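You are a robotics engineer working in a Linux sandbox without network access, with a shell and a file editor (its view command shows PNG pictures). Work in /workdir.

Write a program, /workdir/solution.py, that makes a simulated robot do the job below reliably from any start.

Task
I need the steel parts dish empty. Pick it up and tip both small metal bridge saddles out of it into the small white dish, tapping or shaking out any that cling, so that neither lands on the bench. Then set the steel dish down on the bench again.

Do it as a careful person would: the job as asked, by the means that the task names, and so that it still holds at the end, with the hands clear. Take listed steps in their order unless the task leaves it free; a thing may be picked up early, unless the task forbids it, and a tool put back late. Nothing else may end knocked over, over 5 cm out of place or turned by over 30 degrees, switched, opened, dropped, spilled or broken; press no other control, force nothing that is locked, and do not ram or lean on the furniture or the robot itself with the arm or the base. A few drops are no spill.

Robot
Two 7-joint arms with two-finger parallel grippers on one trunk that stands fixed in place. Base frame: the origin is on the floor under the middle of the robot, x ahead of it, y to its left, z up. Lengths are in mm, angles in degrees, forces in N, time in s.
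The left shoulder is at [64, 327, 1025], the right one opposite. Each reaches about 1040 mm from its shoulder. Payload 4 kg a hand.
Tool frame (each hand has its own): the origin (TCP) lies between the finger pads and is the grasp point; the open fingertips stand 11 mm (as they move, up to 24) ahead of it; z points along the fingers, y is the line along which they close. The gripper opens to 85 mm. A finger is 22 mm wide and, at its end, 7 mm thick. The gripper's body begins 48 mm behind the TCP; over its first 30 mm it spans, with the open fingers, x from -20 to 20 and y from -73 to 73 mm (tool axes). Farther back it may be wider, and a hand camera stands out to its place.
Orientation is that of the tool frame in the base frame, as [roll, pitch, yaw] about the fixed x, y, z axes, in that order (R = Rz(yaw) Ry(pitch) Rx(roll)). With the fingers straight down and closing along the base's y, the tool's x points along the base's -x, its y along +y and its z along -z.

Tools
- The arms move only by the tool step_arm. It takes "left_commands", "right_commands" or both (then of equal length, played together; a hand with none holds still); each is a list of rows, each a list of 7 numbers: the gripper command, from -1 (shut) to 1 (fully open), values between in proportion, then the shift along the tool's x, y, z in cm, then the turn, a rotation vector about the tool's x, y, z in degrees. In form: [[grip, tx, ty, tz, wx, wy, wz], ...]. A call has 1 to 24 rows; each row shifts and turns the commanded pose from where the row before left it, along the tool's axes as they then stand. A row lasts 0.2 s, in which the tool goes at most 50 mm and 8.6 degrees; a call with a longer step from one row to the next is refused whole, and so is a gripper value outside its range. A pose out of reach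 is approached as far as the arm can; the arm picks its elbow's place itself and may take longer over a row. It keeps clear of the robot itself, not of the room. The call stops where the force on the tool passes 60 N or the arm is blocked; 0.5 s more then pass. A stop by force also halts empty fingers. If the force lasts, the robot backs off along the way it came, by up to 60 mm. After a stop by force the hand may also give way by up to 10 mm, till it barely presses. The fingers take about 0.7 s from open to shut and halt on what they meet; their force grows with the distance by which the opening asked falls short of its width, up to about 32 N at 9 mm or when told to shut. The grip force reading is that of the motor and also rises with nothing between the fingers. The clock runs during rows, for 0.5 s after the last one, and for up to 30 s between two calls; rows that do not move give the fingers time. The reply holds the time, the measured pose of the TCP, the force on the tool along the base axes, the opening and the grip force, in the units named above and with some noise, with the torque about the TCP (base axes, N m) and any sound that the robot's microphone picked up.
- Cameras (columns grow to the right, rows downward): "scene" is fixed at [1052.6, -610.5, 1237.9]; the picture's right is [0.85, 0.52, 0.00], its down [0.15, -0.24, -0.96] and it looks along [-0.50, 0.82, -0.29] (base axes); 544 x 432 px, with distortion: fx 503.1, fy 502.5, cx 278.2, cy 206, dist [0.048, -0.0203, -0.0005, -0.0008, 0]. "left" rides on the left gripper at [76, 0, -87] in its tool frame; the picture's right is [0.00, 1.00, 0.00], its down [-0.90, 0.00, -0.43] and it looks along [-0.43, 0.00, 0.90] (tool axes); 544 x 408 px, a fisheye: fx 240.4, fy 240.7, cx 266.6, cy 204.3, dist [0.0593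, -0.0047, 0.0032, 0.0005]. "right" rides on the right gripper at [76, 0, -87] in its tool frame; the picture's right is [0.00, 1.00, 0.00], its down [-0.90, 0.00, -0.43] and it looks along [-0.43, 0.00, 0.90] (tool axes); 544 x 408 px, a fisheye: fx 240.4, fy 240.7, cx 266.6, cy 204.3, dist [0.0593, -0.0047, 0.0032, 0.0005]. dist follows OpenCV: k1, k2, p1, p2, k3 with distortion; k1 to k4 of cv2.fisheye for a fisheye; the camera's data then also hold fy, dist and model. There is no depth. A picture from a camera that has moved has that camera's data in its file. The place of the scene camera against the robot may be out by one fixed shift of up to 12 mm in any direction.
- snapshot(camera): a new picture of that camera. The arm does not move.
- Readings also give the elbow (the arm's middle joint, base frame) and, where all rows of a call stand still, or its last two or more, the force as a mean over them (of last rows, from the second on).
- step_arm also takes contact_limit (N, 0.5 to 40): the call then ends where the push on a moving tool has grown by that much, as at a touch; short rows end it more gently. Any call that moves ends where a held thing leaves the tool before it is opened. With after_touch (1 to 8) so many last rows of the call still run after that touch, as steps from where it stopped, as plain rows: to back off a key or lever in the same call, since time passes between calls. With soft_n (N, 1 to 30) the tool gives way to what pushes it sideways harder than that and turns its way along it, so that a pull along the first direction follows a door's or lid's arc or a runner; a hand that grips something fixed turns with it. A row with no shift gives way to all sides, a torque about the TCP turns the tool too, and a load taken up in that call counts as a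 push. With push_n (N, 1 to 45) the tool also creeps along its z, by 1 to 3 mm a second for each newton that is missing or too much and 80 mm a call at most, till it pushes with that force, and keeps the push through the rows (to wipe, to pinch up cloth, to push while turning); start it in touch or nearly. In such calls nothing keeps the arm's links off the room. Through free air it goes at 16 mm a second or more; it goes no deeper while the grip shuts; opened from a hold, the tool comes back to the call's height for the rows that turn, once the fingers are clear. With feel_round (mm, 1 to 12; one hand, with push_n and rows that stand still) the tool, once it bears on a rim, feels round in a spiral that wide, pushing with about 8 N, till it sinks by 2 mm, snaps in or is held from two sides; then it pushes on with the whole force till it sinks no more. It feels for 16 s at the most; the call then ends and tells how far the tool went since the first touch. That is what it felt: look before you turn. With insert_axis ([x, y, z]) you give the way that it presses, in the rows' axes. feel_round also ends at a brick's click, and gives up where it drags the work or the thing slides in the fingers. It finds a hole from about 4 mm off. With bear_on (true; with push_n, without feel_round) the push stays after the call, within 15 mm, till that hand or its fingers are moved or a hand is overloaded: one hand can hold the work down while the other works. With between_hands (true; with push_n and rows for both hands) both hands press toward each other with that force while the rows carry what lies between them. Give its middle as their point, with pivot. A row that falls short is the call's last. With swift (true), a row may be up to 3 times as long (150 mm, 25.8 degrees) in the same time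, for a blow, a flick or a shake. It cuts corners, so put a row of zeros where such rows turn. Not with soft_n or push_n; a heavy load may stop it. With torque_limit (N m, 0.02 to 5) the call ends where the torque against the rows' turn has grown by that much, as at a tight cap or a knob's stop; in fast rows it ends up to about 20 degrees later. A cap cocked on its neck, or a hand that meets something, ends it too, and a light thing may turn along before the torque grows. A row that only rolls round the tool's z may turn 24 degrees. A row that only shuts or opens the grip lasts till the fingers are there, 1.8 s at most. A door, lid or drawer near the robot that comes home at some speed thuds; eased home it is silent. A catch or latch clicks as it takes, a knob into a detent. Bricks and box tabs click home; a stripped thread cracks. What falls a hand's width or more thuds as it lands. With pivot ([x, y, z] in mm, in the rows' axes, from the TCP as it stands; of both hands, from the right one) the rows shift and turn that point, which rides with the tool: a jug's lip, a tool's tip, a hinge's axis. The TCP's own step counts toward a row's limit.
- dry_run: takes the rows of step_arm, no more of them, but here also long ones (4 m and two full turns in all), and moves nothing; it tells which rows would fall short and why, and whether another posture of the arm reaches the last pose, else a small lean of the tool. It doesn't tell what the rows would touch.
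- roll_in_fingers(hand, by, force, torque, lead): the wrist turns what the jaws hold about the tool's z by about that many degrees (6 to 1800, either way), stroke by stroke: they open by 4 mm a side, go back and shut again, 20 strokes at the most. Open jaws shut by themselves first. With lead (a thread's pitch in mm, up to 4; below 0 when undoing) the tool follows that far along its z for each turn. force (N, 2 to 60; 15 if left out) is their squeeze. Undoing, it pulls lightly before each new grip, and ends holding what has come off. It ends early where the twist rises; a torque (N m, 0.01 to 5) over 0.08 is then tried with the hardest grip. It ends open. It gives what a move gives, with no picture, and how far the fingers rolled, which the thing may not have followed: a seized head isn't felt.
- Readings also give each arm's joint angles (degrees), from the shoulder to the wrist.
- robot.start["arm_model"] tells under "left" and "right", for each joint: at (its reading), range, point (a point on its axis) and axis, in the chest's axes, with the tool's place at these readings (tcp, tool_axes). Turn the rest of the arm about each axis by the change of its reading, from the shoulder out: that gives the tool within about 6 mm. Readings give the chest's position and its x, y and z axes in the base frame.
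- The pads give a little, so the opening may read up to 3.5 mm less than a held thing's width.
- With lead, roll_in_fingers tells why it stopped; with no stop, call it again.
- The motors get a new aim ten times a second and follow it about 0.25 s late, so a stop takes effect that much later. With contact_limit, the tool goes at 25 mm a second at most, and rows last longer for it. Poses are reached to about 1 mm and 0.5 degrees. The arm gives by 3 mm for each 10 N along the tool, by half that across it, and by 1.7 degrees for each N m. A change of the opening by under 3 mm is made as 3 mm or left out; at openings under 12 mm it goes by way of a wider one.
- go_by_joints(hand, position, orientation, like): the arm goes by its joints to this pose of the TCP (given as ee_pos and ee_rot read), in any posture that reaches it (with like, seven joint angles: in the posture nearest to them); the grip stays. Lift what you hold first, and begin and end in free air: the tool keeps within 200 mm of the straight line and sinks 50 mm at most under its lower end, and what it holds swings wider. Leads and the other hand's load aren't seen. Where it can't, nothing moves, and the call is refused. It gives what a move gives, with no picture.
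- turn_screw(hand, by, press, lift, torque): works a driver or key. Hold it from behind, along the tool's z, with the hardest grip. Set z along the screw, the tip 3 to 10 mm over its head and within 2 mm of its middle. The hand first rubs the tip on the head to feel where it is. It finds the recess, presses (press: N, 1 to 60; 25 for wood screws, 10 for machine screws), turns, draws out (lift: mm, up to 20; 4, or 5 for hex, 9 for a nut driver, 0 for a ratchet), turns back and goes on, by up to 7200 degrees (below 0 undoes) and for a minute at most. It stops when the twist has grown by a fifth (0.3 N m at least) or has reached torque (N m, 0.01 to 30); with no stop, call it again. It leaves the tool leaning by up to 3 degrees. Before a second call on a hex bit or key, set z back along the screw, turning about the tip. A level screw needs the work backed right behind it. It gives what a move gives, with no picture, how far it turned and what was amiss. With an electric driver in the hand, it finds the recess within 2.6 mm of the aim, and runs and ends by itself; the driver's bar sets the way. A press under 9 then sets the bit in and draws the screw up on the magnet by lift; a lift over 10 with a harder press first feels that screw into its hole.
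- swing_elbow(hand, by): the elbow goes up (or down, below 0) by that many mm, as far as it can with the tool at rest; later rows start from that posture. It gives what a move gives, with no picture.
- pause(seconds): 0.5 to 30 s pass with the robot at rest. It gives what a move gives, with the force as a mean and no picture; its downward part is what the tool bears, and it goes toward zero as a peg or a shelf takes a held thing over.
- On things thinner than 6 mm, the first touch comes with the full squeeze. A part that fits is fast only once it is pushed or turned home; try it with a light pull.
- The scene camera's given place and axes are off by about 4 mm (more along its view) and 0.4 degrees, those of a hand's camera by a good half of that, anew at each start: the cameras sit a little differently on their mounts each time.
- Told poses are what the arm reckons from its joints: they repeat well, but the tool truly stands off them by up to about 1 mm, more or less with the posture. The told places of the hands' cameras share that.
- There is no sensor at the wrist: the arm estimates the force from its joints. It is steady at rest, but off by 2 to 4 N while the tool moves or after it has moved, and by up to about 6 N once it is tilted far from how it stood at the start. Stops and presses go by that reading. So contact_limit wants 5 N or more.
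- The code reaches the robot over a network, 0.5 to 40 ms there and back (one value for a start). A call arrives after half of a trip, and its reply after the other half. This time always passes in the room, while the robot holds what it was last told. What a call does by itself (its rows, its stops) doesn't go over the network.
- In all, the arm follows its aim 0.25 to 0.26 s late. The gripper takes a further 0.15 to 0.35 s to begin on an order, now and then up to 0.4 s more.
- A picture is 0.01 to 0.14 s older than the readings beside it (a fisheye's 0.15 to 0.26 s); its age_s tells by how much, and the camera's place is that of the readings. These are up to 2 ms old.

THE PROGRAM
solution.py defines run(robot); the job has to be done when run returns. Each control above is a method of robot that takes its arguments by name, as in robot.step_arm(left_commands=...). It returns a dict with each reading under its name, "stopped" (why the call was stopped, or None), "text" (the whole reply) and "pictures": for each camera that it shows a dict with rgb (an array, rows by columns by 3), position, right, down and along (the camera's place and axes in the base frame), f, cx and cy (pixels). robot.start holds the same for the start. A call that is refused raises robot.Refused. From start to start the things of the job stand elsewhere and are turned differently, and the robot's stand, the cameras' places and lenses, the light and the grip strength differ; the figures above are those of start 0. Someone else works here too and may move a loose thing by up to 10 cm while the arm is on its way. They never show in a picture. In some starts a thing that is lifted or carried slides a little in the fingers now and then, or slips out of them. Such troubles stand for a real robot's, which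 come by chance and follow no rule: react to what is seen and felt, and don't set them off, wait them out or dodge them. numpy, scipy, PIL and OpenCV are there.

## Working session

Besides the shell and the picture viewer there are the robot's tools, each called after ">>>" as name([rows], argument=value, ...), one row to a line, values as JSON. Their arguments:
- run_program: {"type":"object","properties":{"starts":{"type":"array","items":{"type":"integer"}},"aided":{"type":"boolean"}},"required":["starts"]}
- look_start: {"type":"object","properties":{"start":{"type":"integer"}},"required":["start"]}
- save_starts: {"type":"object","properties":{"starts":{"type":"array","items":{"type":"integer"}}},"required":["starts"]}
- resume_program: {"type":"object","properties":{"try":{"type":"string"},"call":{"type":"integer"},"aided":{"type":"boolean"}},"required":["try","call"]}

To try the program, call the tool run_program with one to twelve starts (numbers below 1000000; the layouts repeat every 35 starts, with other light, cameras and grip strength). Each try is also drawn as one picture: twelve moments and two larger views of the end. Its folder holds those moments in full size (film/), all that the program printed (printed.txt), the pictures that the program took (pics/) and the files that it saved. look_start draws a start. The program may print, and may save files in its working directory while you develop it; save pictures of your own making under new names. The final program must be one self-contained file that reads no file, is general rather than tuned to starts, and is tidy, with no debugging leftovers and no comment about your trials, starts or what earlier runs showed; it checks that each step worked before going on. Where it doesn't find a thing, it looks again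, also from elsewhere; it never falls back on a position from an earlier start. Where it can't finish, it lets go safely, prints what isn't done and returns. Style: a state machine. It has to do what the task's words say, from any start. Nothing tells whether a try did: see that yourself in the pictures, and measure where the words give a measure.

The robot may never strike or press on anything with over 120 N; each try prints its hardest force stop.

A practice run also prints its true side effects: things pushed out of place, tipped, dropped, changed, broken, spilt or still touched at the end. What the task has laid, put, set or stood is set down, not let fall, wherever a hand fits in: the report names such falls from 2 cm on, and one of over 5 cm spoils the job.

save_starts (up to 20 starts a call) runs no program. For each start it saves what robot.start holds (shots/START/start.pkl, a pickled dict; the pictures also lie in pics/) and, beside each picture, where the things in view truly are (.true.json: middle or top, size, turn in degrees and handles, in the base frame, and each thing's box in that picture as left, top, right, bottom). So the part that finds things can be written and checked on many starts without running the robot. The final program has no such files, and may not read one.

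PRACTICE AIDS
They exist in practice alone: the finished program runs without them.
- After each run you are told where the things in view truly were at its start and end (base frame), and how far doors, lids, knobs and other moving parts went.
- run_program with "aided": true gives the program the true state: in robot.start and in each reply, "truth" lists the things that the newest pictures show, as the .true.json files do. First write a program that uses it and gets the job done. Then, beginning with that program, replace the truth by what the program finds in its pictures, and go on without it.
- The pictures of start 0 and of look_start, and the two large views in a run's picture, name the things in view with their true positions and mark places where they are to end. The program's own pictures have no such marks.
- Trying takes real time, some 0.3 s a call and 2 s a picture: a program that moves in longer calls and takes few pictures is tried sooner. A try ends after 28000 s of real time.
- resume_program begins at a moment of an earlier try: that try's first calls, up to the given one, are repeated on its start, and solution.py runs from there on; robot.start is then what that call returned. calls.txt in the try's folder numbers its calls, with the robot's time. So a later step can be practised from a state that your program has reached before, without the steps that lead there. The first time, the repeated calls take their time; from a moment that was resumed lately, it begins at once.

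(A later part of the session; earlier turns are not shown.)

```bash
cd /workdir; sed -n 420,740p solution.py
```

```text
    def visit(self, goal):
        """Takes the open hand to a pose in free air."""
        self.grip = OPEN
        elbow_locked = abs(self.read("joint angles")[3]) < 8       # rows cannot bend it again
        if self.resting or elbow_locked:
            self.swing(goal.shifted(60 * UP), self.POSTURE)
            self.resting = False
        if self.aim.p[2] < goal.p[2] - 10:
            self.move(self.aim.shifted((goal.p[2] - self.aim.p[2]) * UP), goal)
        else:
            self.move(goal)

    def withdraw(self):
        if not self.resting:
            self.follow([self.within(self.aim.shifted(90 * UP), EASY_SPAN)])

    def park(self):
        if not self.resting:
            self.withdraw()
            self.swing(self.rest, self.rest_joints)
            self.resting = True

    def look(self):
        picture = Picture(self.robot.snapshot(camera=self.name)["pictures"][self.name], self.camera_shift)
        picture.hide_gripper(self.pose(), self.read("width"))
        return picture


class Pinch:
    """A way to hold the steel dish by its wall: with which arm, and how the fingers lean along the rim."""

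    # Tool points that hang lowest: the knuckles and the block opposite the camera.
    BULGES = np.array([(x, side * y, z) for side in (1, -1) for x, y, z in
                       ((-11, 20, 24), (-11, 43, -18), (-12, 66, -70), (-57, 25, -85), (-57, 25, -125))])

    def __init__(self, arm, side, lean):
        self.arm, self.side, self.lean = arm, side, lean
        down, along = turn([0, 1, 0], 20) @ -UP, np.array([0.0, side, 0.0])
        c, s = math.cos(math.radians(lean)), math.sin(math.radians(lean))
        z, x = c * down + s * along, c * along - s * down
        lowest_corner = np.array([42.5, -2.5 * side, -17.5])
        self.tool = Pose(lowest_corner - 24 * z + 11 * x, np.column_stack([x, np.cross(z, x), z]))

    def axes(self, place, tilt=0.0):
        """The dish's axes at that tilt, with the fingers pointing from the shoulder to place."""
        tilted = turn([0, 1, 0], -tilt)
        heading = bearing(place - self.arm.shoulder)
        return turn(UP, heading - bearing(tilted @ self.tool.R[:, 2])) @ tilted

    def upright(self, middle):
        return Pose(middle, self.axes(middle))

    def astride(self, dish, depth):
        """The tool's pose with the fingers astride the dish's wall, that much deeper than for the pinch."""
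        return dish * Pose(depth * DOWN_THE_WALL) * self.tool

    def astride_white(self, white, depth):
        """The same for the white dish, whose wall leans alike."""
        return self.astride(self.upright(white) * Pose([WHITE.radius - STEEL.radius, 0, 0]), depth)

    def pouring(self, white, tilt, rise=0.0):
        """The dish's pose with its lip over the white dish. Saddles bounce, so the lip dips in as it tips."""
        tilts = [READY_TILT, 64, 70, 77, 86]
        short, height = np.interp(tilt, tilts, [22, 9, 2, 2, 2]), np.interp(tilt, tilts, [12, 9, 3, -1, -3])
        lip = white - short * self.axes(white, 90)[:, 2] + (height + rise) * UP
        axes = self.axes(white, tilt)
        return Pose(lip - axes @ LIP, axes)

    def tilting(self, middle, white):
        """Dish poses from upright at middle to ready for pouring, low over the bench by the white dish."""
        toward, path = unit((white - middle) * FLAT), []
        for u in np.linspace(0, 1, 10):
            dish = Pose(middle, self.axes(middle, u * READY_TILT))
            room = min(gap(point, white) for point in dish.place(circle(STEEL.radius, 0, 36))) - WHITE.radius
            low = white[2] - WHITE.height + np.interp(u, [0, 0.3], [CARRY_HEIGHT, TILT_HEIGHT])
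            lift = low - dish.place(UNDERSIDE)[:, 2].min()
            path.append(dish.shifted(u * np.clip(room - 12, 0, 80) * toward + lift * UP))
        return path

    def raised(self, dish, white):
        """The dish, lifted till it can pass over the white one."""
        return dish.shifted(max(white[2] + 8 - dish.place(UNDERSIDE)[:, 2].min(), 0) * UP)

    def span(self, dish):
        """How far the arm must span to have the dish there."""
        return self.arm.span(dish * self.tool)

    def span_over(self, middle):
        return self.span(self.upright(middle + 35 * UP))

    def span_to_pour(self, white):
        return self.span(self.pouring(white, READY_TILT))

    def crowding(self, dish, white):
        """How much room the hand lacks, to the white dish and to the bench, with the steel dish there."""
        points = (dish * self.tool).place(self.BULGES) - white
        room = np.maximum(np.linalg.norm(points * FLAT, axis=1) - WHITE.radius, points[:, 2])
        return max(0.0, 12 - room.min(), 5 - WHITE.height - points[:, 2].min())

    def awkwardness(self, steel, white):
        """Least with a middling lean and the lip toward the white dish, which then need not be crossed."""
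        facing = unit(self.axes(white, 35)[:, 0] * FLAT) @ unit((steel - white) * FLAT)
        # Pinched on the arm's own side, the saddles slide out one behind the other.
        own_side = (self.side > 0) == (self.arm.name == "right")
        return max(self.lean - 40, 0.1 * (40 - self.lean)) + 40 * max(0.5 - facing, 0) + 5 * (not own_side)

    def white_cost(self, white, free_side):
        """Least for a pinch of the white dish that is in easy reach and on its free side."""
        lack = max(self.arm.span(self.astride_white(white, -45)) - EASY_SPAN, 0)
        return lack + 0.5 * abs(self.lean - 40) - 40 * self.axes(white)[:, 0] @ free_side


def pinches(arms):
    return [Pinch(arm, side, lean) for arm in arms for side in (1, -1) for lean in range(30, 60, 5)]


# ---------------------------------------------------------------- the job

class State(Enum):
    FIND = auto()           # both dishes, roughly
    LOOK = auto()           # choose the arm and look at the white dish from near
    CHECK = auto()          # look into the steel dish as it stands on the bench
    GRASP = auto()          # pinch its wall and lift it a little
    CARRY = auto()          # one leg: toward the white dish or, once empty, back
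    TILT = auto()           # beside the white dish, as far as the saddles stay in
    AIM = auto()            # if that hides the white dish: look with the lip over it
    POUR = auto()
    SHAKE = auto()          # for a saddle that clings
    LEVEL = auto()          # back to upright, beside the white dish
    SET_DOWN = auto()
    RESCUE = auto()         # see how the steel dish lies after a fall on the white one
    LIFT_OFF = auto()       # if it lies on top
    DRAW_OUT = auto()       # if it leans: draw the white dish from under it
    CONFIRM = auto()        # look into the white dish and round it
    GIVE_UP = auto()
    DONE = auto()


class Job:
    """Each state is a method of the same name that returns the next state."""

    LIMITS = {State.FIND: 5, State.LOOK: 16, State.GRASP: 14, State.POUR: 4, State.RESCUE: 6}
    REGRIPS = 5
    # How far the dish may have slid in the fingers before it is gripped anew.
    SLIDE_UPRIGHT, SLIDE_TILTED, SLIDE_POURING, SLIDE_EMPTY = 4.0, 5.5, 11.0, 9.0

    def __init__(self, robot):
        self.robot = robot
        self.arms = [Arm(robot, "left"), Arm(robot, "right")]
        self.visits = Counter()
        self.bench, self.bench_felt = BENCH_GUESS[2], False
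        self.steel = self.white = None      # the rims' middles, as they stand on the bench
        self.home = None                    # where the steel dish goes back to
        self.aimed_at = None                # where the white dish stood when tipping began
        self.fallen = None                  # the steel dish's pose after a fall
        self.pinch = None
        self.hold = None                    # the held dish in the tool frame
        self.first_hold = self.first_width = None
        self.tilted = self.over_white = self.emptied = self.handing_over = False
        self.regrips = 0
        self.trouble = "the saddles stay in the steel dish"

    @property
    def arm(self):
        return self.pinch.arm

    def run(self):
        state = State.FIND
        while state is not State.DONE:
            self.visits[state] += 1
            if self.visits[state] > self.LIMITS.get(state, 80):
                state = State.GIVE_UP
            try:
                state = getattr(self, state.name.lower())()
            except (Trouble, self.robot.Refused) as trouble:
                self.trouble = str(trouble)
                print(f"Trouble in {state.name}: {trouble}")
                state = self.after_trouble(state)

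    def after_trouble(self, state):
        if state is State.GIVE_UP:
            return State.DONE
        if self.hold is not None:
            return State.LEVEL if self.tilted and self.gripping() else State.SET_DOWN
        if state in (State.FIND, State.LOOK, State.CHECK) and self.visits[State.TILT]:
            return State.RESCUE
        return State.LOOK if state in (State.GRASP, State.SET_DOWN) else State.FIND

    # ------------------------------------------------------------ planning

    def standing(self, shape, place):
        """The rim's middle of a dish that stands on the bench under place."""
        return place * FLAT + (self.bench + shape.height) * UP

    def beside_white(self):
        """Where tilting begins: between the dishes, so surely over the bench."""
        distance = gap(self.steel, self.white)
        if distance < BESIDE + 30:
            return self.steel
        return self.standing(STEEL, self.white + (self.steel - self.white) * BESIDE / distance)

    def choose_pinch(self):
        """The easiest pinch. If no arm reaches both dishes, one that can bring the steel dish nearer."""
        goal = self.home if self.emptied else self.beside_white()

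        def rank(pinch):
            taking, going = pinch.span_over(self.steel), pinch.span_over(goal)
            if not self.emptied:
                going = max(going, pinch.span_to_pour(self.white))
            span = taking if going > FULL_SPAN else max(taking, going)
            crowding = max(pinch.crowding(pinch.upright(place), self.white) for place in (self.steel, goal))
            cost = max(span - EASY_SPAN, 0) + 0.01 * span + 3 * crowding + 3 * pinch.arm.resting
            return taking > FULL_SPAN, going > FULL_SPAN, cost + pinch.awkwardness(self.steel, self.white)

        self.pinch = min(pinches([self.arm] if self.emptied else self.arms), key=rank)
        out_of_reach, self.handing_over, _ = rank(self.pinch)
        if out_of_reach and self.emptied:
            self.home = self.steel
        elif out_of_reach:
            raise Trouble("the steel dish is out of reach")
        self.make_way(self.arm)

    def choose_fallen_pinch(self):
        """Takes the pinch that needs the least turning. Returns the dish's pose with x toward that pinch."""
        def cost(option):
            pinch, dish = option
            span = max(self.arm.span(pinch.astride(dish, depth)) for depth in (-60, 0))
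            lack = pinch.crowding(dish, self.white) + max(span - EASY_SPAN, 0)
            return 5 * lack + dish.offset(pinch.upright(dish.p))[1] + 0.5 * abs(pinch.lean - 40)

        dishes = [self.fallen * Pose(np.zeros(3), turn(UP, angle)) for angle in range(0, 360, 10)]
        self.pinch, dish = min(((pinch, dish) for pinch in pinches([self.arm]) for dish in dishes), key=cost)
        return dish

    def clear_of_white(self):
        """Moves the place meant for the steel dish away from the white dish, if that has come too near."""
        if gap(self.steel, self.white) < 95:
            self.steel = self.standing(STEEL, self.white + BESIDE * unit((self.steel - self.white) * FLAT))

    def make_way(self, arm):
        for other in self.arms:
            if other is not arm:
                other.park()

    # ------------------------------------------------------------ looking

    def overviews(self):
        """Sets of pictures of the bench: the scene camera's at first, then those of each hand."""
        if self.visits[State.FIND] == 1:
            yield [Picture(self.robot.start["pictures"]["scene"])]
        for arm in self.arms if self.visits[State.FIND] % 2 else self.arms[::-1]:
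            self.make_way(arm)
            pictures = []
            for share in (0.0, 0.7):
                target = np.array([BENCH_GUESS[0], share * arm.shoulder[1], self.bench])
                arm.visit(arm.viewpoint(target, height=230))
                pictures.append(arm.look())
            yield pictures

    def locate(self, shape, near, avoid):
        """Looks at a dish from above until two views agree. Returns its middle and the last picture."""
        earlier = None
        for height, aside in ((70, 0), (70, 8), (70, 0), (130, 15), (70, -10), (70, 0)):
            self.arm.visit(self.arm.viewpoint(self.standing(shape, near), height, aside))
            picture = self.arm.look()
            middle = sight(picture, shape, self.standing(shape, near), avoid)
            if middle is not None:
                if earlier is not None and gap(middle, earlier) < 6 and height < 100:
                    return middle, picture
                near = earlier = middle
        raise Trouble(f"the {shape.name} is not seen standing where it was")

    def watch_hold(self):
        """Measures how the dish lies in the fingers now. Returns the picture and the dish's pose."""
        if not self.gripping():
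            raise Trouble("the steel dish has left the fingers")
        picture, tool = self.arm.look(), self.arm.pose()
        fits = []
        for slide, spread in ((0, (3, 3, 4, 4, 5)), (6, (4, 5, 6, 10, 9))):
            fits.append(fit_dish(picture, STEEL, tool * self.hold * Pose(slide * DOWN_THE_WALL), spread))
            if fits[-1][1] > 0.88:
                break
        dish, support = max(fits, key=lambda fit: fit[1])
        if support < 0.65:
            raise Trouble("the steel dish is not seen in the fingers")
        self.hold = tool.inverse() * dish
        return picture, dish

    def sight_white(self, picture, dish, margin):
        """The white dish's middle as seen past the held dish, or None."""
        body = np.vstack([circle(STEEL.radius, 0, 36), circle(32, -STEEL.height, 18)])
        picture.hide(dish.place(body), margin)
        middle = sight(picture, WHITE, self.white, None, doubt=1.0)
        return None if middle is None else self.standing(WHITE, middle)

    def watch_white(self, picture, dish):
        """Measures the white dish's place anew in the hand's picture. Returns whether it is seen."""
        middle = self.sight_white(picture, dish, margin=3)
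        self.white = self.white if middle is None else middle
        return middle is not None

    def white_has_moved(self, dish):
        """Asks the scene camera, which is too coarse to aim by but often sees past the hand."""
        picture = Picture(self.robot.snapshot(camera="scene")["pictures"]["scene"])
        middle = self.sight_white(picture, dish, margin=9)
        if middle is None or gap(middle, self.white) < 40 or self.regrips >= self.REGRIPS:
            return False
        self.white = middle
        self.regrips += 1
        print("The white dish has moved; setting the steel dish down to look at it from near.")
        return True

    # ------------------------------------------------------------ holding

    def gripping(self):
        return 1.2 < self.arm.read("width") < 9

    def slide(self):
        """How far the dish has slid. The jaws also close a little as they leave its curved wall."""
        change = self.first_hold.inverse() * self.hold
        seen = max(-change.p[2], 0.5 * change.tilt())
```

```bash
cd /workdir; sed -n 740,1040p solution.py
```

```text
        seen = max(-change.p[2], 0.5 * change.tilt())
        felt = 4 * (self.first_width - self.arm.read("width"))
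        return (seen + felt) / 2

    def wants_regrip(self, tolerated):
        if self.slide() <= tolerated or self.regrips >= self.REGRIPS:
            return False
        self.regrips += 1
        print("The steel dish has slid in the fingers; setting it down for a new grip.")
        return True

    def ready_to_pour(self, tolerated):
        if gap(self.white, self.aimed_at) > 15:
            raise Trouble("the white dish has moved")
        return State.LEVEL if self.wants_regrip(tolerated) else State.POUR

    def tool_for(self, dish):
        return dish * self.hold.inverse()

    def move_dish(self, dishes, **options):
        self.arm.move(*map(self.tool_for, dishes), **options)

    def swing_dish(self, dishes):
        """Moves the dish briskly along a path that may bend inward where the arm is too short for it."""
        tools = [self.arm.within(self.tool_for(dish), FULL_SPAN) for dish in dishes]
        self.arm.move(*tools, mm=60, degrees=16, swift=True)

    def tip(self, tilts):
        """Lifts the tilted dish, takes its lip over the white dish and goes through those tilts."""
        self.over_white = True
        raised = self.pinch.raised(self.arm.aim * self.hold, self.white)
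        self.move_dish([raised] + [self.pinch.pouring(self.white, tilt) for tilt in tilts])

    def feel_for_floor(self):
        """Lowers the fingers astride the wall until the inner one touches the floor."""
        def down_the_wall(depth):
            return self.pinch.astride(self.pinch.upright(self.steel), depth)

        arm = self.arm
        arm.grip = AJAR
        arm.move(down_the_wall(-45))
        middle = sight(arm.look(), STEEL, self.steel, self.white)
        if middle is None or gap(middle, self.steel) > 10:
            self.steel = self.steel if middle is None else middle
            raise Trouble("the steel dish is no longer under the hand")
        self.steel = np.append(middle[:2], (middle[2] + self.steel[2]) / 2)

        try:
            arm.move(down_the_wall(-36), down_the_wall(-8), mm=10)
            arm.set_grip(NARROW)
            if not arm.touch(down_the_wall(14), mm=1.5, force=5):
                raise Trouble("the finger did not find the steel dish's floor")
        except Trouble:
            self.let_go()
            raise
        wall = self.pinch.axes(self.steel) @ DOWN_THE_WALL
        depth = float((arm.pose().p - down_the_wall(0).p) @ wall)
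        arm.follow([down_the_wall(depth - 0.7)])
        self.steel = self.steel + depth * wall[2] * UP

    def let_go(self):
        self.hold, self.tilted = None, False
        self.arm.set_grip(AJAR)
        self.arm.move(self.arm.aim.shifted(-45 * self.pinch.axes(self.steel) @ DOWN_THE_WALL), mm=15)

    # ------------------------------------------------------------ states

    def find(self):
        found = {STEEL: (None, 0.33), WHITE: (None, 0.36)}
        for pictures in self.overviews():
            for shape in found:
                avoid = found[STEEL][0] if shape is WHITE else None
                plane = Pose(self.standing(shape, BENCH_GUESS))
                rims = [find_rim(picture, shape, plane, SEARCH_REACH, avoid) for picture in pictures]
                found[shape] = max(found[shape], *rims, key=lambda rim: rim[1])
            missing = [shape.name for shape in found if found[shape][0] is None]
            if not missing:
                self.steel, self.white = found[STEEL][0], found[WHITE][0]
                return State.LOOK
        raise Trouble(" and ".join(missing) + " not found")

    def look(self):
        self.choose_pinch()
        if not self.handing_over:
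            self.white = self.standing(WHITE, self.locate(WHITE, self.white, self.steel)[0])
        return State.CHECK

    def check(self):
        self.steel, picture = self.locate(STEEL, self.steel, self.white)
        if self.visits[State.TILT] and gap(self.steel, self.white) < TOUCHING - 6:
            raise Trouble("the steel dish overlaps the white dish")
        self.emptied = self.visits[State.POUR] > 0 and not shows_saddle(picture, Pose(self.steel))
        arm = self.arm
        self.choose_pinch()
        may_grasp = self.visits[State.GRASP] < self.LIMITS[State.GRASP]
        if self.emptied and (gap(self.steel, self.home) < 25 or not may_grasp):
            return State.CONFIRM
        return State.GRASP if self.arm is arm else State.LOOK

    def grasp(self):
        arm = self.arm
        self.feel_for_floor()
        expected = self.pinch.upright(self.steel)
        self.hold = arm.pose().inverse() * expected
        arm.set_grip(SHUT)
        picture = arm.look()
        dish, support = fit_dish(picture, STEEL, expected, (3, 3, 5, 1, 1))
        if not self.gripping() or support < 0.7:
            raise Trouble("the pinch has missed the wall")

        # The touch gives the true height, and with it the camera's error along its view.
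        felt = self.steel[2] - STEEL.height
        self.bench, self.bench_felt = min(felt, self.bench) if self.bench_felt else felt, True
        error = (self.bench + STEEL.height - dish.p[2]) / picture.axes[2, 2]
        arm.camera_shift += error
        dish = dish.shifted(error * picture.axes[2])

        self.steel, self.white = dish.p, self.standing(WHITE, self.white)
        self.home = self.steel if self.home is None else self.home
        self.hold = self.first_hold = arm.pose().inverse() * dish
        self.first_width = arm.read("width")
        self.move_dish([self.pinch.upright(self.steel + CARRY_HEIGHT * UP)], mm=8)
        return State.CARRY

    def carry(self):
        picture, dish = self.watch_hold()
        if not (self.watch_white(picture, dish) or self.emptied) and self.white_has_moved(dish):
            return State.SET_DOWN
        goal = self.home if self.emptied else self.beside_white()
        distance = gap(goal, self.steel)
        arrived = distance < 3
        if arrived and self.emptied:
            return State.SET_DOWN
        if self.wants_regrip(self.SLIDE_EMPTY if self.emptied else self.SLIDE_UPRIGHT):
            return State.SET_DOWN
        if arrived and self.pinch.span_to_pour(self.white) < FULL_SPAN:
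            return State.TILT

        room = min(100, gap(self.steel, self.white) - 1)
        leg = []
        for share in np.linspace(0, 1, 6)[1:] / max(1, math.ceil(distance / 150)):
            place = self.steel + share * (goal - self.steel) * FLAT
            dish = self.pinch.upright(place + CARRY_HEIGHT * UP)
            if arrived or self.pinch.span(dish) > FULL_SPAN or gap(place, self.white) < room:
                break
            leg.append(dish)
        if not leg:
            # This is as far as this pinch can bring it, so this is where it will stand in the end.
            self.home = self.steel
            return State.SET_DOWN
        self.move_dish(leg)
        self.steel = self.standing(STEEL, leg[-1].p)
        return State.CARRY

    def tilt(self):
        self.tilted, self.over_white, self.aimed_at = True, False, self.white
        self.swing_dish(self.pinch.tilting(self.steel, self.white)[1:])
        return self.ready_to_pour(self.SLIDE_TILTED) if self.watch_white(*self.watch_hold()) else State.AIM

    def aim(self):
        self.tip([READY_TILT])
        if not self.watch_white(*self.watch_hold()):
            raise Trouble("the white dish is not seen under the lip")
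        return self.ready_to_pour(self.SLIDE_POURING)

    def pour(self):
        self.tip([64, 70, 76, 82, 88, 94, 99, 104, POUR_TILT])
        picture, dish = self.watch_hold()
        # If an earlier pour left one in, it may cling where the fingers hide it.
        if shows_saddle(picture, dish) or self.visits[State.POUR] > 1:
            return State.SHAKE
        self.emptied = True
        return State.LEVEL

    def shake(self):
        for stroke in (15, 25, 40):
            low, high = (self.pinch.pouring(self.white, POUR_TILT + 5, rise) for rise in (7, 7 + stroke))
            self.move_dish([low] + [high, high, low, low] * 3, mm=150, swift=True)
            picture, dish = self.watch_hold()
            self.emptied = not shows_saddle(picture, dish)
            if self.emptied or self.slide() > self.SLIDE_POURING:
                break
        return State.LEVEL

    def level(self):
        self.tilted = False
        self.clear_of_white()
        most = (self.arm.pose() * self.hold).tilt() + 3
        path = self.pinch.tilting(self.steel, self.white)
        if self.over_white:
            path += 2 * [self.pinch.raised(path[-1], self.white)]
            path += [self.pinch.pouring(self.white, tilt, rise=8) for tilt in (71, 84, 97) if tilt < most]
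        self.swing_dish([dish for dish in reversed(path) if self.over_white or dish.tilt() < most])
        return State.CARRY if self.emptied else State.SET_DOWN

    def set_down(self):
        """Sets the dish down, if the hand still has it, and takes the hand off."""
        if self.gripping():
            above, below = (self.tool_for(self.pinch.upright(self.steel + z * UP)) for z in (9, -25))
            self.arm.follow([above], mm=15)
            if not self.arm.touch(below, mm=2, force=8):
                print("The bench was not felt under the steel dish.")
        elif self.tilted and not self.emptied:
            print("The steel dish fell while tipped; a saddle may have been thrown out of sight.")
        self.let_go()
        return State.CHECK if self.emptied else State.LOOK

    def rescue(self):
        arm = self.arm
        arm.visit(arm.viewpoint(self.white, height=90, aside=(0, 12, -12)[self.visits[State.RESCUE] % 3]))
        picture = arm.look()
        white = sight(picture, WHITE, self.white, None, doubt=1.0)
        self.white = self.white if white is None else self.standing(WHITE, white)
        self.fallen = sight_fallen(picture, self.white)
        if self.fallen is None:
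            raise Trouble("the steel dish is not seen on the white dish")
        return State.LIFT_OFF if gap(self.fallen.p, self.white) < 40 else State.DRAW_OUT

    def lift_off(self):
        arm = self.arm
        dish = self.choose_fallen_pinch()
        arm.grip = AJAR
        arm.move(*(arm.within(self.pinch.astride(dish, depth), FULL_SPAN) for depth in (-60, -45)))
        dish, support = fit_dish(arm.look(), STEEL, dish, (3, 3, 4, 4, 4))
        if support < 0.7:
            raise Trouble("the fallen steel dish is not seen under the hand")

        # It lies loose and would tip under a touch, so the fingers stop short of its floor.
        arm.move(self.pinch.astride(dish, -25), mm=10)
        arm.touch(self.pinch.astride(dish, -3), mm=3, force=5)
        self.hold = arm.pose().inverse() * dish
        arm.set_grip(SHUT)
        if not self.gripping():
            raise Trouble("the pinch has missed the wall")
        self.move_dish([dish.shifted(20 * UP)], mm=8)
        self.clear_of_white()
        over = (self.white[2] + STEEL.height + 15) * UP
        self.swing_dish([self.pinch.upright(place * FLAT + over) for place in (dish.p, self.steel)])
        return State.SET_DOWN

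    def draw_out(self):
        """Lets the leaning steel dish sink to the bench, then puts the white dish back in its place."""
        arm, away = self.arm, unit((self.white - self.fallen.p) * FLAT)
        self.pinch = min(pinches([arm]), key=lambda pinch: pinch.white_cost(self.white, away))
        arm.grip = AJAR
        arm.move(self.pinch.astride_white(self.white, -45))
        middle = sight(arm.look(), WHITE, self.white, None, doubt=1.0)
        if middle is None or gap(middle, self.white) > 10:
            raise Trouble("the white dish is no longer under the hand")
        self.white = self.standing(WHITE, middle)
        place = self.aimed_at if gap(self.aimed_at, self.white) < 70 else self.white

        try:
            arm.move(self.pinch.astride_white(self.white, -25), mm=10)
            arm.touch(self.pinch.astride_white(self.white, -5), mm=3, force=5)
            arm.set_grip(SHUT)
            if not self.gripping():
                raise Trouble("the pinch has missed the white dish's wall")
            drawn, back = arm.aim.shifted(45 * away), arm.aim.shifted((place - self.white) * FLAT)
            # Raised a little, it pushes the steel dish aside instead of wedging under its rim.
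            arm.move(drawn.shifted(UP), drawn.shifted(6 * UP), back.shifted(6 * UP), mm=6)
            arm.touch(back.shifted(-10 * UP), mm=2, force=6)
        finally:
            self.let_go()
        self.white = self.standing(WHITE, place)
        self.steel = self.standing(STEEL, place - TOUCHING * away)
        return State.LOOK

    def confirm(self):
        middle, picture = self.locate(WHITE, self.white, self.steel)
        count = count_saddles(picture, middle)
        if shows_strays(picture, [(WHITE, middle), (STEEL, self.steel)]):
            print("Not done: the steel dish stands empty, but a saddle seems to lie on the bench.")
        elif count == 2:
            print("Done: the steel dish stands empty and both saddles are seen in the white dish.")
        elif count == 1:
            print("Not confirmed: the steel dish stands empty, but only one saddle shows in the white dish.")
        else:
            print("Not done: the steel dish stands empty, but no saddle is seen in the white dish.")
        self.arm.withdraw()
        return State.DONE

    def give_up(self):
        left = "checking that both dishes stand as they should" if self.emptied else "emptying the steel dish"
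        print(f"Not done: {left} ({self.trouble}).")
        if self.hold is not None:
            if self.tilted and self.gripping():
                self.level()
            self.set_down()
        for arm in self.arms:
            arm.withdraw()
        return State.DONE


def run(robot):
    Job(robot).run()
```

>>> run_program(starts=[4012,4013,4014,4015,4016,4017,4018,4019,4020,4021,4022,4023])

```text
start 4012: the program ran to its end; ended at 81 s after 64 calls; force stops 0; side effects: none; picture: runs/037_start4012/film.png
truly, at the start (base frame, mm): steel parts dish middle [850.0, -100.0, 865.0], turned -90.0 degrees; small oil dish middle [816.0, 154.0, 864.0], turned 107.0 degrees; bridge saddle middle [850.0, -115.0, 867.0], turned -90.0 degrees; bridge saddle middle [850.0, -85.0, 867.0], turned -90.0 degrees
truly, at the end (base frame, mm): steel parts dish middle [850.0, -103.0, 865.0], turned -82.0 degrees; small oil dish middle [815.0, 154.0, 864.0], turned 107.0 degrees; bridge saddle middle [827.0, 147.0, 857.0], turned 150.0 degrees; bridge saddle middle [811.0, 167.0, 857.0], turned -99.0 degrees; truss rod wrench middle [1086.0, 94.0, 858.0], turned -90.0 degrees; stained rag middle [1078.0, 246.0, 880.0], its own corners [[1061.0, 337.0, 854.0], [1027.0, 166.0, 855.0], [1100.0, 157.0, 857.0], [1128.0, 306.0, 853.0]], 71% lying open; neck rest middle [1150.0, 202.0, 877.0], turned -90.0 degrees; felt polishing wheel middle [1167.0, 135.0, 867.0], turned to -0.0 degrees (shut 0.0, open 360.0); grey ruled work mat middle [1135.0, -50.0, 854.0], turned -90.0 degrees; yellow duster middle [842.0, 518.0, 851.0], its own corners [[708.0, 655.0, 851.0], [704.0, 395.0, 851.0], [967.0, 387.0, 851.0], [971.0, 648.0, 851.0]], 100%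 lying open
truly, parts that move: felt polishing wheel turns from 0 (shut) to 360 (open) degrees: -0 at the start, -0 to -0 on the way, -0 at the end; low e tuning key turns from 0 (shut) to 360 (open) degrees: 0 at the start, 0 to 0 on the way, 0 at the end; a string tuning key turns from 0 (shut) to 360 (open) degrees: 0 at the start, 0 to 0 on the way, 0 at the end
The steel dish has slid in the fingers; setting it down for a new grip.
Done: the steel dish stands empty and both saddles are seen in the white dish.

start 4013: the program ran to its end; ended at 77 s after 60 calls; force stops 0; side effects: none; picture: runs/037_start4013/film.png
truly, at the start (base frame, mm): steel parts dish middle [800.0, -100.0, 865.0], turned -90.0 degrees; small oil dish middle [829.0, 67.0, 864.0], turned -154.0 degrees; bridge saddle middle [800.0, -115.0, 867.0], turned -90.0 degrees; bridge saddle middle [800.0, -85.0, 867.0], turned -90.0 degrees
truly, at the end (base frame, mm): steel parts dish middle [800.0, -104.0, 865.0], turned -84.0 degrees; small oil dish middle [829.0, 66.0, 864.0], turned -154.0 degrees; bridge saddle middle [833.0, 61.0, 857.0], turned 124.0 degrees; bridge saddle middle [812.0, 69.0, 859.0], turned -146.0 degrees; truss rod wrench middle [1036.0, 94.0, 858.0], turned -90.0 degrees; stained rag middle [1028.0, 246.0, 880.0], its own corners [[1011.0, 337.0, 854.0], [977.0, 166.0, 855.0], [1050.0, 157.0, 857.0], [1078.0, 306.0, 853.0]], 71% lying open; grey ruled work mat middle [1085.0, -50.0, 854.0], turned -90.0 degrees; maple offcut middle [1038.0, 254.0, 880.0], turned -100.0 degrees; neck rest middle [1100.0, 202.0, 877.0], turned -90.0 degrees; electric guitar middle [1102.0, 40.0, 885.0], turned -90.0 degrees; black key case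 middle [1173.0, 46.0, 859.0], turned -82.0 degrees; long blue microfibre cloth middle [1190.0, 106.0, 869.0]; small oil bottle middle [1169.0, 192.0, 878.0], turned -90.0 degrees; cordless rotary tool middle [1196.0, 158.0, 881.0], turned 106.0 degrees
truly, parts that move: felt polishing wheel turns from 0 (shut) to 360 (open) degrees: -0 at the start, -0 to -0 on the way, -0 at the end; bass knob turns from 0 (shut) to 300 (open) degrees: 0 at the start, 0 to 0 on the way, 0 at the end; low e tuning key turns from 0 (shut) to 360 (open) degrees: 0 at the start, 0 to 0 on the way, 0 at the end
The steel dish has slid in the fingers; setting it down for a new grip.
Done: the steel dish stands empty and both saddles are seen in the white dish.

start 4014: the program ran to its end; ended at 56 s after 44 calls; force stops 0; side effects: none; picture: runs/037_start4014/film.png
truly, at the start (base frame, mm): steel parts dish middle [900.0, -100.0, 865.0], turned -90.0 degrees; small oil dish middle [882.0, 152.0, 864.0], turned -98.0 degrees; bridge saddle middle [900.0, -115.0, 867.0], turned -90.0 degrees; bridge saddle middle [900.0, -85.0, 867.0], turned -90.0 degrees
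truly, at the end (base frame, mm): steel parts dish middle [898.0, -98.0, 865.0], turned -86.0 degrees; small oil dish middle [883.0, 152.0, 864.0], turned -98.0 degrees; bridge saddle middle [879.0, 162.0, 859.0], turned -145.0 degrees; bridge saddle middle [870.0, 147.0, 857.0], turned 177.0 degrees; stained rag middle [1128.0, 246.0, 880.0], its own corners [[1111.0, 337.0, 854.0], [1077.0, 166.0, 855.0], [1150.0, 157.0, 857.0], [1178.0, 306.0, 853.0]], 71% lying open; truss rod wrench middle [1136.0, 94.0, 858.0], turned -90.0 degrees; maple offcut middle [1138.0, 254.0, 880.0], turned -100.0 degrees; neck rest middle [1200.0, 202.0, 877.0], turned -90.0 degrees; yellow duster middle [892.0, 518.0, 851.0], its own corners [[758.0, 655.0, 851.0], [754.0, 395.0, 851.0], [1017.0, 387.0, 851.0], [1021.0, 648.0, 851.0]], 100% lying open; felt polishing wheel middle [1217.0, 135.0, 867.0], turned to -0.0 degrees (shut 0.0, open 360.0); low e tuning key middle [1142.0, 412.0, 884.0], turned to 0.0 degrees (shut 0.0, open 360.0); grey ruled work mat middle [1185.0, -50.0, 854.0], turned -90.0 degrees
truly, parts that move: felt polishing wheel turns from 0 (shut) to 360 (open) degrees: -0 at the start, -0 to -0 on the way, -0 at the end; low e tuning key turns from 0 (shut) to 360 (open) degrees: 0 at the start, 0 to 0 on the way, 0 at the end; a string tuning key turns from 0 (shut) to 360 (open) degrees: 0 at the start, 0 to 0 on the way, 0 at the end
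Done: the steel dish stands empty and both saddles are seen in the white dish.

start 4015: the program ran to its end; ended at 51 s after 38 calls; force stops 0; side effects: none; picture: runs/037_start4015/film.png
truly, at the start (base frame, mm): steel parts dish middle [850.0, -150.0, 865.0], turned -90.0 degrees; small oil dish middle [840.0, -9.0, 864.0], turned -75.0 degrees; bridge saddle middle [850.0, -165.0, 867.0], turned -90.0 degrees; bridge saddle middle [850.0, -135.0, 867.0], turned -90.0 degrees
truly, at the end (base frame, mm): steel parts dish middle [848.0, -154.0, 865.0], turned -91.0 degrees; small oil dish middle [840.0, -9.0, 864.0], turned -75.0 degrees; bridge saddle middle [832.0, -15.0, 857.0], turned 80.0 degrees; bridge saddle middle [845.0, 3.0, 857.0], turned 64.0 degrees; truss rod wrench middle [1086.0, 44.0, 858.0], turned -90.0 degrees; grey ruled work mat middle [1135.0, -100.0, 854.0], turned -90.0 degrees; stained rag middle [1078.0, 196.0, 880.0], its own corners [[1061.0, 287.0, 854.0], [1027.0, 116.0, 855.0], [1100.0, 107.0, 857.0], [1128.0, 256.0, 853.0]], 71% lying open; felt polishing wheel middle [1167.0, 85.0, 867.0], turned to -0.0 degrees (shut 0.0, open 360.0); neck rest middle [1150.0, 152.0, 877.0], turned -90.0 degrees; electric guitar middle [1152.0, -10.0, 885.0], turned -90.0 degrees
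truly, parts that move: felt polishing wheel turns from 0 (shut) to 360 (open) degrees: -0 at the start, -0 to -0 on the way, -0 at the end
Done: the steel dish stands empty and both saddles are seen in the white dish.

start 4016: the program ran to its end; ended at 58 s after 42 calls; force stops 0; side effects: none; picture: runs/037_start4016/film.png
truly, at the start (base frame, mm): steel parts dish middle [900.0, -100.0, 865.0], turned -90.0 degrees; small oil dish middle [936.0, 145.0, 864.0], turned -67.0 degrees; bridge saddle middle [900.0, -115.0, 867.0], turned -90.0 degrees; bridge saddle middle [900.0, -85.0, 867.0], turned -90.0 degrees
truly, at the end (base frame, mm): steel parts dish middle [896.0, -98.0, 865.0], turned -82.0 degrees; small oil dish middle [936.0, 146.0, 864.0], turned -68.0 degrees; bridge saddle middle [946.0, 148.0, 857.0], turned 61.0 degrees; bridge saddle middle [923.0, 142.0, 859.0], turned 23.0 degrees; stained rag middle [1128.0, 246.0, 880.0], its own corners [[1111.0, 338.0, 854.0], [1077.0, 166.0, 855.0], [1150.0, 157.0, 857.0], [1178.0, 306.0, 853.0]], 71% lying open; truss rod wrench middle [1136.0, 94.0, 858.0], turned -90.0 degrees; maple offcut middle [1138.0, 254.0, 880.0], turned -100.0 degrees; neck rest middle [1200.0, 202.0, 877.0], turned -90.0 degrees; felt polishing wheel middle [1217.0, 135.0, 867.0], turned to -0.0 degrees (shut 0.0, open 360.0); low e tuning key middle [1142.0, 412.0, 884.0], turned to 0.0 degrees (shut 0.0, open 360.0); grey ruled work mat middle [1185.0, -50.0, 854.0], turned -90.0 degrees; black bench mat middle [1233.0, 284.0, 851.0], turned -90.0 degrees; small oil bottle middle [1269.0, 192.0, 878.0], turned -90.0 degrees; yellow duster middle [892.0, 518.0, 851.0], its own corners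 [[758.0, 655.0, 851.0], [754.0, 395.0, 851.0], [1017.0, 388.0, 851.0], [1021.0, 648.0, 851.0]], 100% lying open; a string tuning key middle [1146.0, 448.0, 884.0], turned to 0.0 degrees (shut 0.0, open 360.0); white plug adapter middle [1291.0, 236.0, 907.0], turned 115.0 degrees
truly, parts that move: felt polishing wheel turns from 0 (shut) to 360 (open) degrees: -0 at the start, -0 to -0 on the way, -0 at the end; low e tuning key turns from 0 (shut) to 360 (open) degrees: 0 at the start, 0 to 0 on the way, 0 at the end; a string tuning key turns from 0 (shut) to 360 (open) degrees: 0 at the start, 0 to 0 on the way, 0 at the end
Done: the steel dish stands empty and both saddles are seen in the white dish.

start 4017: the program ran to its end; ended at 61 s after 46 calls; force stops 0; side effects: none; picture: runs/037_start4017/film.png
truly, at the start (base frame, mm): steel parts dish middle [800.0, -100.0, 865.0], turned -90.0 degrees; small oil dish middle [736.0, 219.0, 864.0], turned 140.0 degrees; bridge saddle middle [800.0, -115.0, 867.0], turned -90.0 degrees; bridge saddle middle [800.0, -85.0, 867.0], turned -90.0 degrees
truly, at the end (base frame, mm): steel parts dish middle [802.0, -101.0, 865.0], turned -93.0 degrees; small oil dish middle [735.0, 219.0, 864.0], turned 140.0 degrees; bridge saddle middle [738.0, 227.0, 857.0], turned 71.0 degrees; bridge saddle middle [738.0, 209.0, 857.0], turned -174.0 degrees; stained rag middle [1028.0, 246.0, 880.0], its own corners [[1011.0, 338.0, 854.0], [977.0, 166.0, 855.0], [1050.0, 157.0, 857.0], [1078.0, 306.0, 853.0]], 71% lying open; maple offcut middle [1038.0, 254.0, 880.0], turned -100.0 degrees; truss rod wrench middle [1036.0, 94.0, 858.0], turned -90.0 degrees; yellow duster middle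 [792.0, 518.0, 851.0], its own corners [[658.0, 655.0, 851.0], [654.0, 395.0, 851.0], [917.0, 388.0, 851.0], [921.0, 648.0, 851.0]], 100% lying open; neck rest middle [1100.0, 202.0, 877.0], turned -90.0 degrees; low e tuning key middle [1042.0, 412.0, 884.0], turned to 0.0 degrees (shut 0.0, open 360.0)
truly, parts that move: a string tuning key turns from 0 (shut) to 360 (open) degrees: 0 at the start, 0 to 0 on the way, 0 at the end; low e tuning key turns from 0 (shut) to 360 (open) degrees: 0 at the start, 0 to 0 on the way, 0 at the end; felt polishing wheel turns from 0 (shut) to 360 (open) degrees: -0 at the start, -0 to -0 on the way, -0 at the end
Done: the steel dish stands empty and both saddles are seen in the white dish.

start 4018: the program ran to its end; ended at 80 s after 62 calls; force stops 0; side effects: none; picture: runs/037_start4018/film.png
truly, at the start (base frame, mm): steel parts dish middle [850.0, -150.0, 865.0], turned -90.0 degrees; small oil dish middle [857.0, 94.0, 864.0], turned -164.0 degrees; bridge saddle middle [850.0, -165.0, 867.0], turned -90.0 degrees; bridge saddle middle [850.0, -135.0, 867.0], turned -90.0 degrees
truly, at the end (base frame, mm): steel parts dish middle [846.0, -151.0, 865.0], turned -85.0 degrees; small oil dish middle [857.0, 94.0, 864.0], turned -164.0 degrees; bridge saddle middle [842.0, 101.0, 857.0], turned -23.0 degrees; bridge saddle middle [870.0, 90.0, 857.0], turned -178.0 degrees; truss rod wrench middle [1086.0, 44.0, 858.0], turned -90.0 degrees; stained rag middle [1078.0, 196.0, 880.0], its own corners [[1061.0, 287.0, 854.0], [1027.0, 116.0, 855.0], [1100.0, 107.0, 857.0], [1128.0, 256.0, 853.0]], 71% lying open; neck rest middle [1150.0, 152.0, 877.0], turned -90.0 degrees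; felt polishing wheel middle [1167.0, 85.0, 867.0], turned to -0.0 degrees (shut 0.0, open 360.0); grey ruled work mat middle [1135.0, -100.0, 854.0], turned -90.0 degrees; low e tuning key middle [1092.0, 362.0, 884.0], turned to 0.0 degrees (shut 0.0, open 360.0); small oil bottle middle [1219.0, 142.0, 878.0], turned -90.0 degrees; black bench mat middle [1183.0, 234.0, 851.0], turned -90.0 degrees; yellow duster middle [842.0, 468.0, 851.0], its own corners [[708.0, 605.0, 851.0], [704.0, 345.0, 851.0], [967.0, 337.0, 851.0], [971.0, 598.0, 851.0]], 100% lying open; black key case middle [1223.0, -4.0, 859.0], turned -82.0 degrees
truly, parts that move: felt polishing wheel turns from 0 (shut) to 360 (open) degrees: -0 at the start, -0 to -0 on the way, -0 at the end; low e tuning key turns from 0 (shut) to 360 (open) degrees: 0 at the start, 0 to 0 on the way, 0 at the end; a string tuning key turns from 0 (shut) to 360 (open) degrees: 0 at the start, 0 to 0 on the way, 0 at the end
Done: the steel dish stands empty and both saddles are seen in the white dish.

start 4019: the program ran to its end; ended at 55 s after 39 calls; force stops 0; side effects: none; picture: runs/037_start4019/film.png
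truly, at the start (base frame, mm): steel parts dish middle [850.0, -150.0, 865.0], turned -90.0 degrees; small oil dish middle [735.0, -124.0, 864.0], turned -86.0 degrees; bridge saddle middle [850.0, -165.0, 867.0], turned -90.0 degrees; bridge saddle middle [850.0, -135.0, 867.0], turned -90.0 degrees
truly, at the end (base frame, mm): steel parts dish middle [851.0, -151.0, 865.0], turned -93.0 degrees; small oil dish middle [735.0, -124.0, 864.0], turned -86.0 degrees; bridge saddle middle [736.0, -114.0, 857.0], turned 68.0 degrees; bridge saddle middle [718.0, -119.0, 859.0], turned 45.0 degrees
truly, parts that move: felt polishing wheel turns from 0 (shut) to 360 (open) degrees: -0 at the start, -0 to -0 on the way, -0 at the end
Done: the steel dish stands empty and both saddles are seen in the white dish.

start 4020: the program ran to its end; ended at 80 s after 65 calls; force stops 0; side effects: none; picture: runs/037_start4020/film.png
truly, at the start (base frame, mm): steel parts dish middle [850.0, -150.0, 865.0], turned -90.0 degrees; small oil dish middle [895.0, 132.0, 864.0], turned 73.0 degrees; bridge saddle middle [850.0, -165.0, 867.0], turned -90.0 degrees; bridge saddle middle [850.0, -135.0, 867.0], turned -90.0 degrees
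truly, at the end (base frame, mm): steel parts dish middle [855.0, -149.0, 865.0], turned -81.0 degrees; small oil dish middle [894.0, 132.0, 864.0], turned 73.0 degrees; bridge saddle middle [907.0, 132.0, 857.0], turned 32.0 degrees; bridge saddle middle [887.0, 133.0, 857.0], turned 91.0 degrees; stained rag middle [1078.0, 196.0, 880.0], its own corners [[1061.0, 287.0, 854.0], [1027.0, 116.0, 855.0], [1100.0, 107.0, 857.0], [1128.0, 256.0, 853.0]], 71% lying open; maple offcut middle [1088.0, 204.0, 880.0], turned -100.0 degrees; truss rod wrench middle [1086.0, 44.0, 858.0], turned -90.0 degrees; neck rest middle [1150.0, 152.0, 877.0], turned -90.0 degrees; felt polishing wheel middle [1167.0, 85.0, 867.0], turned to -0.0 degrees (shut 0.0, open 360.0); low e tuning key middle [1092.0, 362.0, 884.0], turned to 0.0 degrees (shut 0.0, open 360.0); yellow duster middle [842.0, 468.0, 851.0], its own corners [[708.0, 605.0, 851.0], [704.0, 345.0, 851.0], [967.0, 337.0, 851.0], [971.0, 598.0, 851.0]], 100% lying open; a string tuning key middle [1096.0, 398.0, 884.0], turned to 0.0 degrees (shut 0.0, open 360.0); black bench mat middle [1183.0, 234.0, 851.0], turned -90.0 degrees; small oil bottle middle [1219.0, 142.0, 878.0], turned -90.0 degrees; grey ruled work mat middle [1135.0, -100.0, 854.0], turned -90.0 degrees; white plug adapter middle [1241.0, 185.0, 907.0], turned 115.0 degrees
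truly, parts that move: low e tuning key turns from 0 (shut) to 360 (open) degrees: 0 at the start, 0 to 0 on the way, 0 at the end; felt polishing wheel turns from 0 (shut) to 360 (open) degrees: -0 at the start, -0 to -0 on the way, -0 at the end; a string tuning key turns from 0 (shut) to 360 (open) degrees: 0 at the start, 0 to 0 on the way, 0 at the end; d string tuning key turns from 0 (shut) to 360 (open) degrees: 0 at the start, 0 to 0 on the way, 0 at the end
Trouble in CARRY: stopped in row 5 (left hand): the held thing left the tool; the commanded pose is now the measured one
Done: the steel dish stands empty and both saddles are seen in the white dish.

start 4021: the program ran to its end; ended at 57 s after 42 calls; force stops 0; side effects: none; picture: runs/037_start4021/film.png
truly, at the start (base frame, mm): steel parts dish middle [800.0, -150.0, 865.0], turned -90.0 degrees; small oil dish middle [829.0, 3.0, 864.0], turned 96.0 degrees; bridge saddle middle [800.0, -165.0, 867.0], turned -90.0 degrees; bridge saddle middle [800.0, -135.0, 867.0], turned -90.0 degrees
truly, at the end (base frame, mm): steel parts dish middle [800.0, -158.0, 865.0], turned -92.0 degrees; small oil dish middle [829.0, 3.0, 864.0], turned 96.0 degrees; bridge saddle middle [818.0, 7.0, 857.0], turned -71.0 degrees; bridge saddle middle [820.0, 10.0, 863.0], turned 175.0 degrees; truss rod wrench middle [1036.0, 44.0, 858.0], turned -90.0 degrees; grey ruled work mat middle [1085.0, -100.0, 854.0], turned -90.0 degrees; stained rag middle [1028.0, 196.0, 880.0], its own corners [[1011.0, 287.0, 854.0], [977.0, 116.0, 855.0], [1050.0, 107.0, 857.0], [1078.0, 256.0, 853.0]], 71% lying open; neck rest middle [1100.0, 152.0, 877.0], turned -90.0 degrees; electric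 guitar middle [1102.0, -10.0, 885.0], turned -90.0 degrees; black key case middle [1173.0, -4.0, 859.0], turned -82.0 degrees; long blue microfibre cloth middle [1190.0, 56.0, 869.0]; small oil bottle middle [1169.0, 142.0, 878.0], turned -90.0 degrees
truly, parts that move: felt polishing wheel turns from 0 (shut) to 360 (open) degrees: -0 at the start, -0 to -0 on the way, -0 at the end; low e tuning key turns from 0 (shut) to 360 (open) degrees: 0 at the start, 0 to 0 on the way, 0 at the end
Not confirmed: the steel dish stands empty, but only one saddle shows in the white dish.

start 4022: the program ran to its end; ended at 72 s after 57 calls; force stops 0; side effects: none; picture: runs/037_start4022/film.png
truly, at the start (base frame, mm): steel parts dish middle [850.0, -100.0, 865.0], turned -90.0 degrees; small oil dish middle [789.0, 99.0, 864.0], turned 6.0 degrees; bridge saddle middle [850.0, -115.0, 867.0], turned -90.0 degrees; bridge saddle middle [850.0, -85.0, 867.0], turned -90.0 degrees
truly, at the end (base frame, mm): steel parts dish middle [851.0, -101.0, 865.0], turned -54.0 degrees; small oil dish middle [790.0, 102.0, 864.0], turned 7.0 degrees; bridge saddle middle [786.0, 101.0, 857.0], turned 31.0 degrees; bridge saddle middle [787.0, 109.0, 863.0], turned -158.0 degrees; truss rod wrench middle [1086.0, 94.0, 858.0], turned -90.0 degrees; stained rag middle [1078.0, 246.0, 880.0], its own corners [[1061.0, 338.0, 854.0], [1027.0, 166.0, 855.0], [1100.0, 157.0, 857.0], [1128.0, 306.0, 853.0]], 71% lying open; grey ruled work mat middle [1135.0, -50.0, 854.0], turned -90.0 degrees; neck rest middle [1150.0, 202.0, 877.0], turned -90.0 degrees
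truly, parts that move: felt polishing wheel turns from 0 (shut) to 360 (open) degrees: -0 at the start, -0 to -0 on the way, -0 at the end
Trouble in LEVEL: stopped in row 15 (right hand): the held thing left the tool; the commanded pose is now the measured one
Done: the steel dish stands empty and both saddles are seen in the white dish.

start 4023: the program ran to its end; ended at 81 s after 65 calls; force stops 0; side effects: none; picture: runs/037_start4023/film.png
truly, at the start (base frame, mm): steel parts dish middle [800.0, -100.0, 865.0], turned -90.0 degrees; small oil dish middle [842.0, 34.0, 864.0], turned 38.0 degrees; bridge saddle middle [800.0, -115.0, 867.0], turned -90.0 degrees; bridge saddle middle [800.0, -85.0, 867.0], turned -90.0 degrees
truly, at the end (base frame, mm): steel parts dish middle [801.0, -99.0, 865.0], turned -15.0 degrees; small oil dish middle [842.0, 34.0, 864.0], turned 38.0 degrees; bridge saddle middle [833.0, 30.0, 859.0], turned -24.0 degrees; bridge saddle middle [854.0, 32.0, 857.0], turned -84.0 degrees; truss rod wrench middle [1036.0, 94.0, 858.0], turned -90.0 degrees; grey ruled work mat middle [1085.0, -50.0, 854.0], turned -90.0 degrees; stained rag middle [1028.0, 246.0, 880.0], its own corners [[1011.0, 337.0, 854.0], [977.0, 166.0, 855.0], [1050.0, 157.0, 857.0], [1078.0, 306.0, 853.0]], 71% lying open; maple offcut middle [1038.0, 254.0, 880.0], turned -100.0 degrees; neck rest middle [1100.0, 202.0, 877.0], turned -90.0 degrees; electric guitar middle [1102.0, 40.0, 885.0], turned -90.0 degrees; black key case middle [1173.0, 46.0, 859.0], turned -82.0 degrees; long blue microfibre cloth middle [1190.0, 106.0, 869.0]; low e string end middle [1039.0, -326.0, 905.0]; a string end middle [1041.0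, -327.0, 905.0]; d string end middle [1042.0, -328.0, 906.0]; small oil bottle middle [1169.0, 192.0, 878.0], turned -90.0 degrees
truly, parts that move: felt polishing wheel turns from 0 (shut) to 360 (open) degrees: -0 at the start, -0 to -0 on the way, -0 at the end
Trouble in POUR: stopped in row 5 (right hand): the held thing left the tool; the commanded pose is now the measured one
The steel dish fell while tipped; a saddle may have been thrown out of sight.
Done: the steel dish stands empty and both saddles are seen in the white dish.
```

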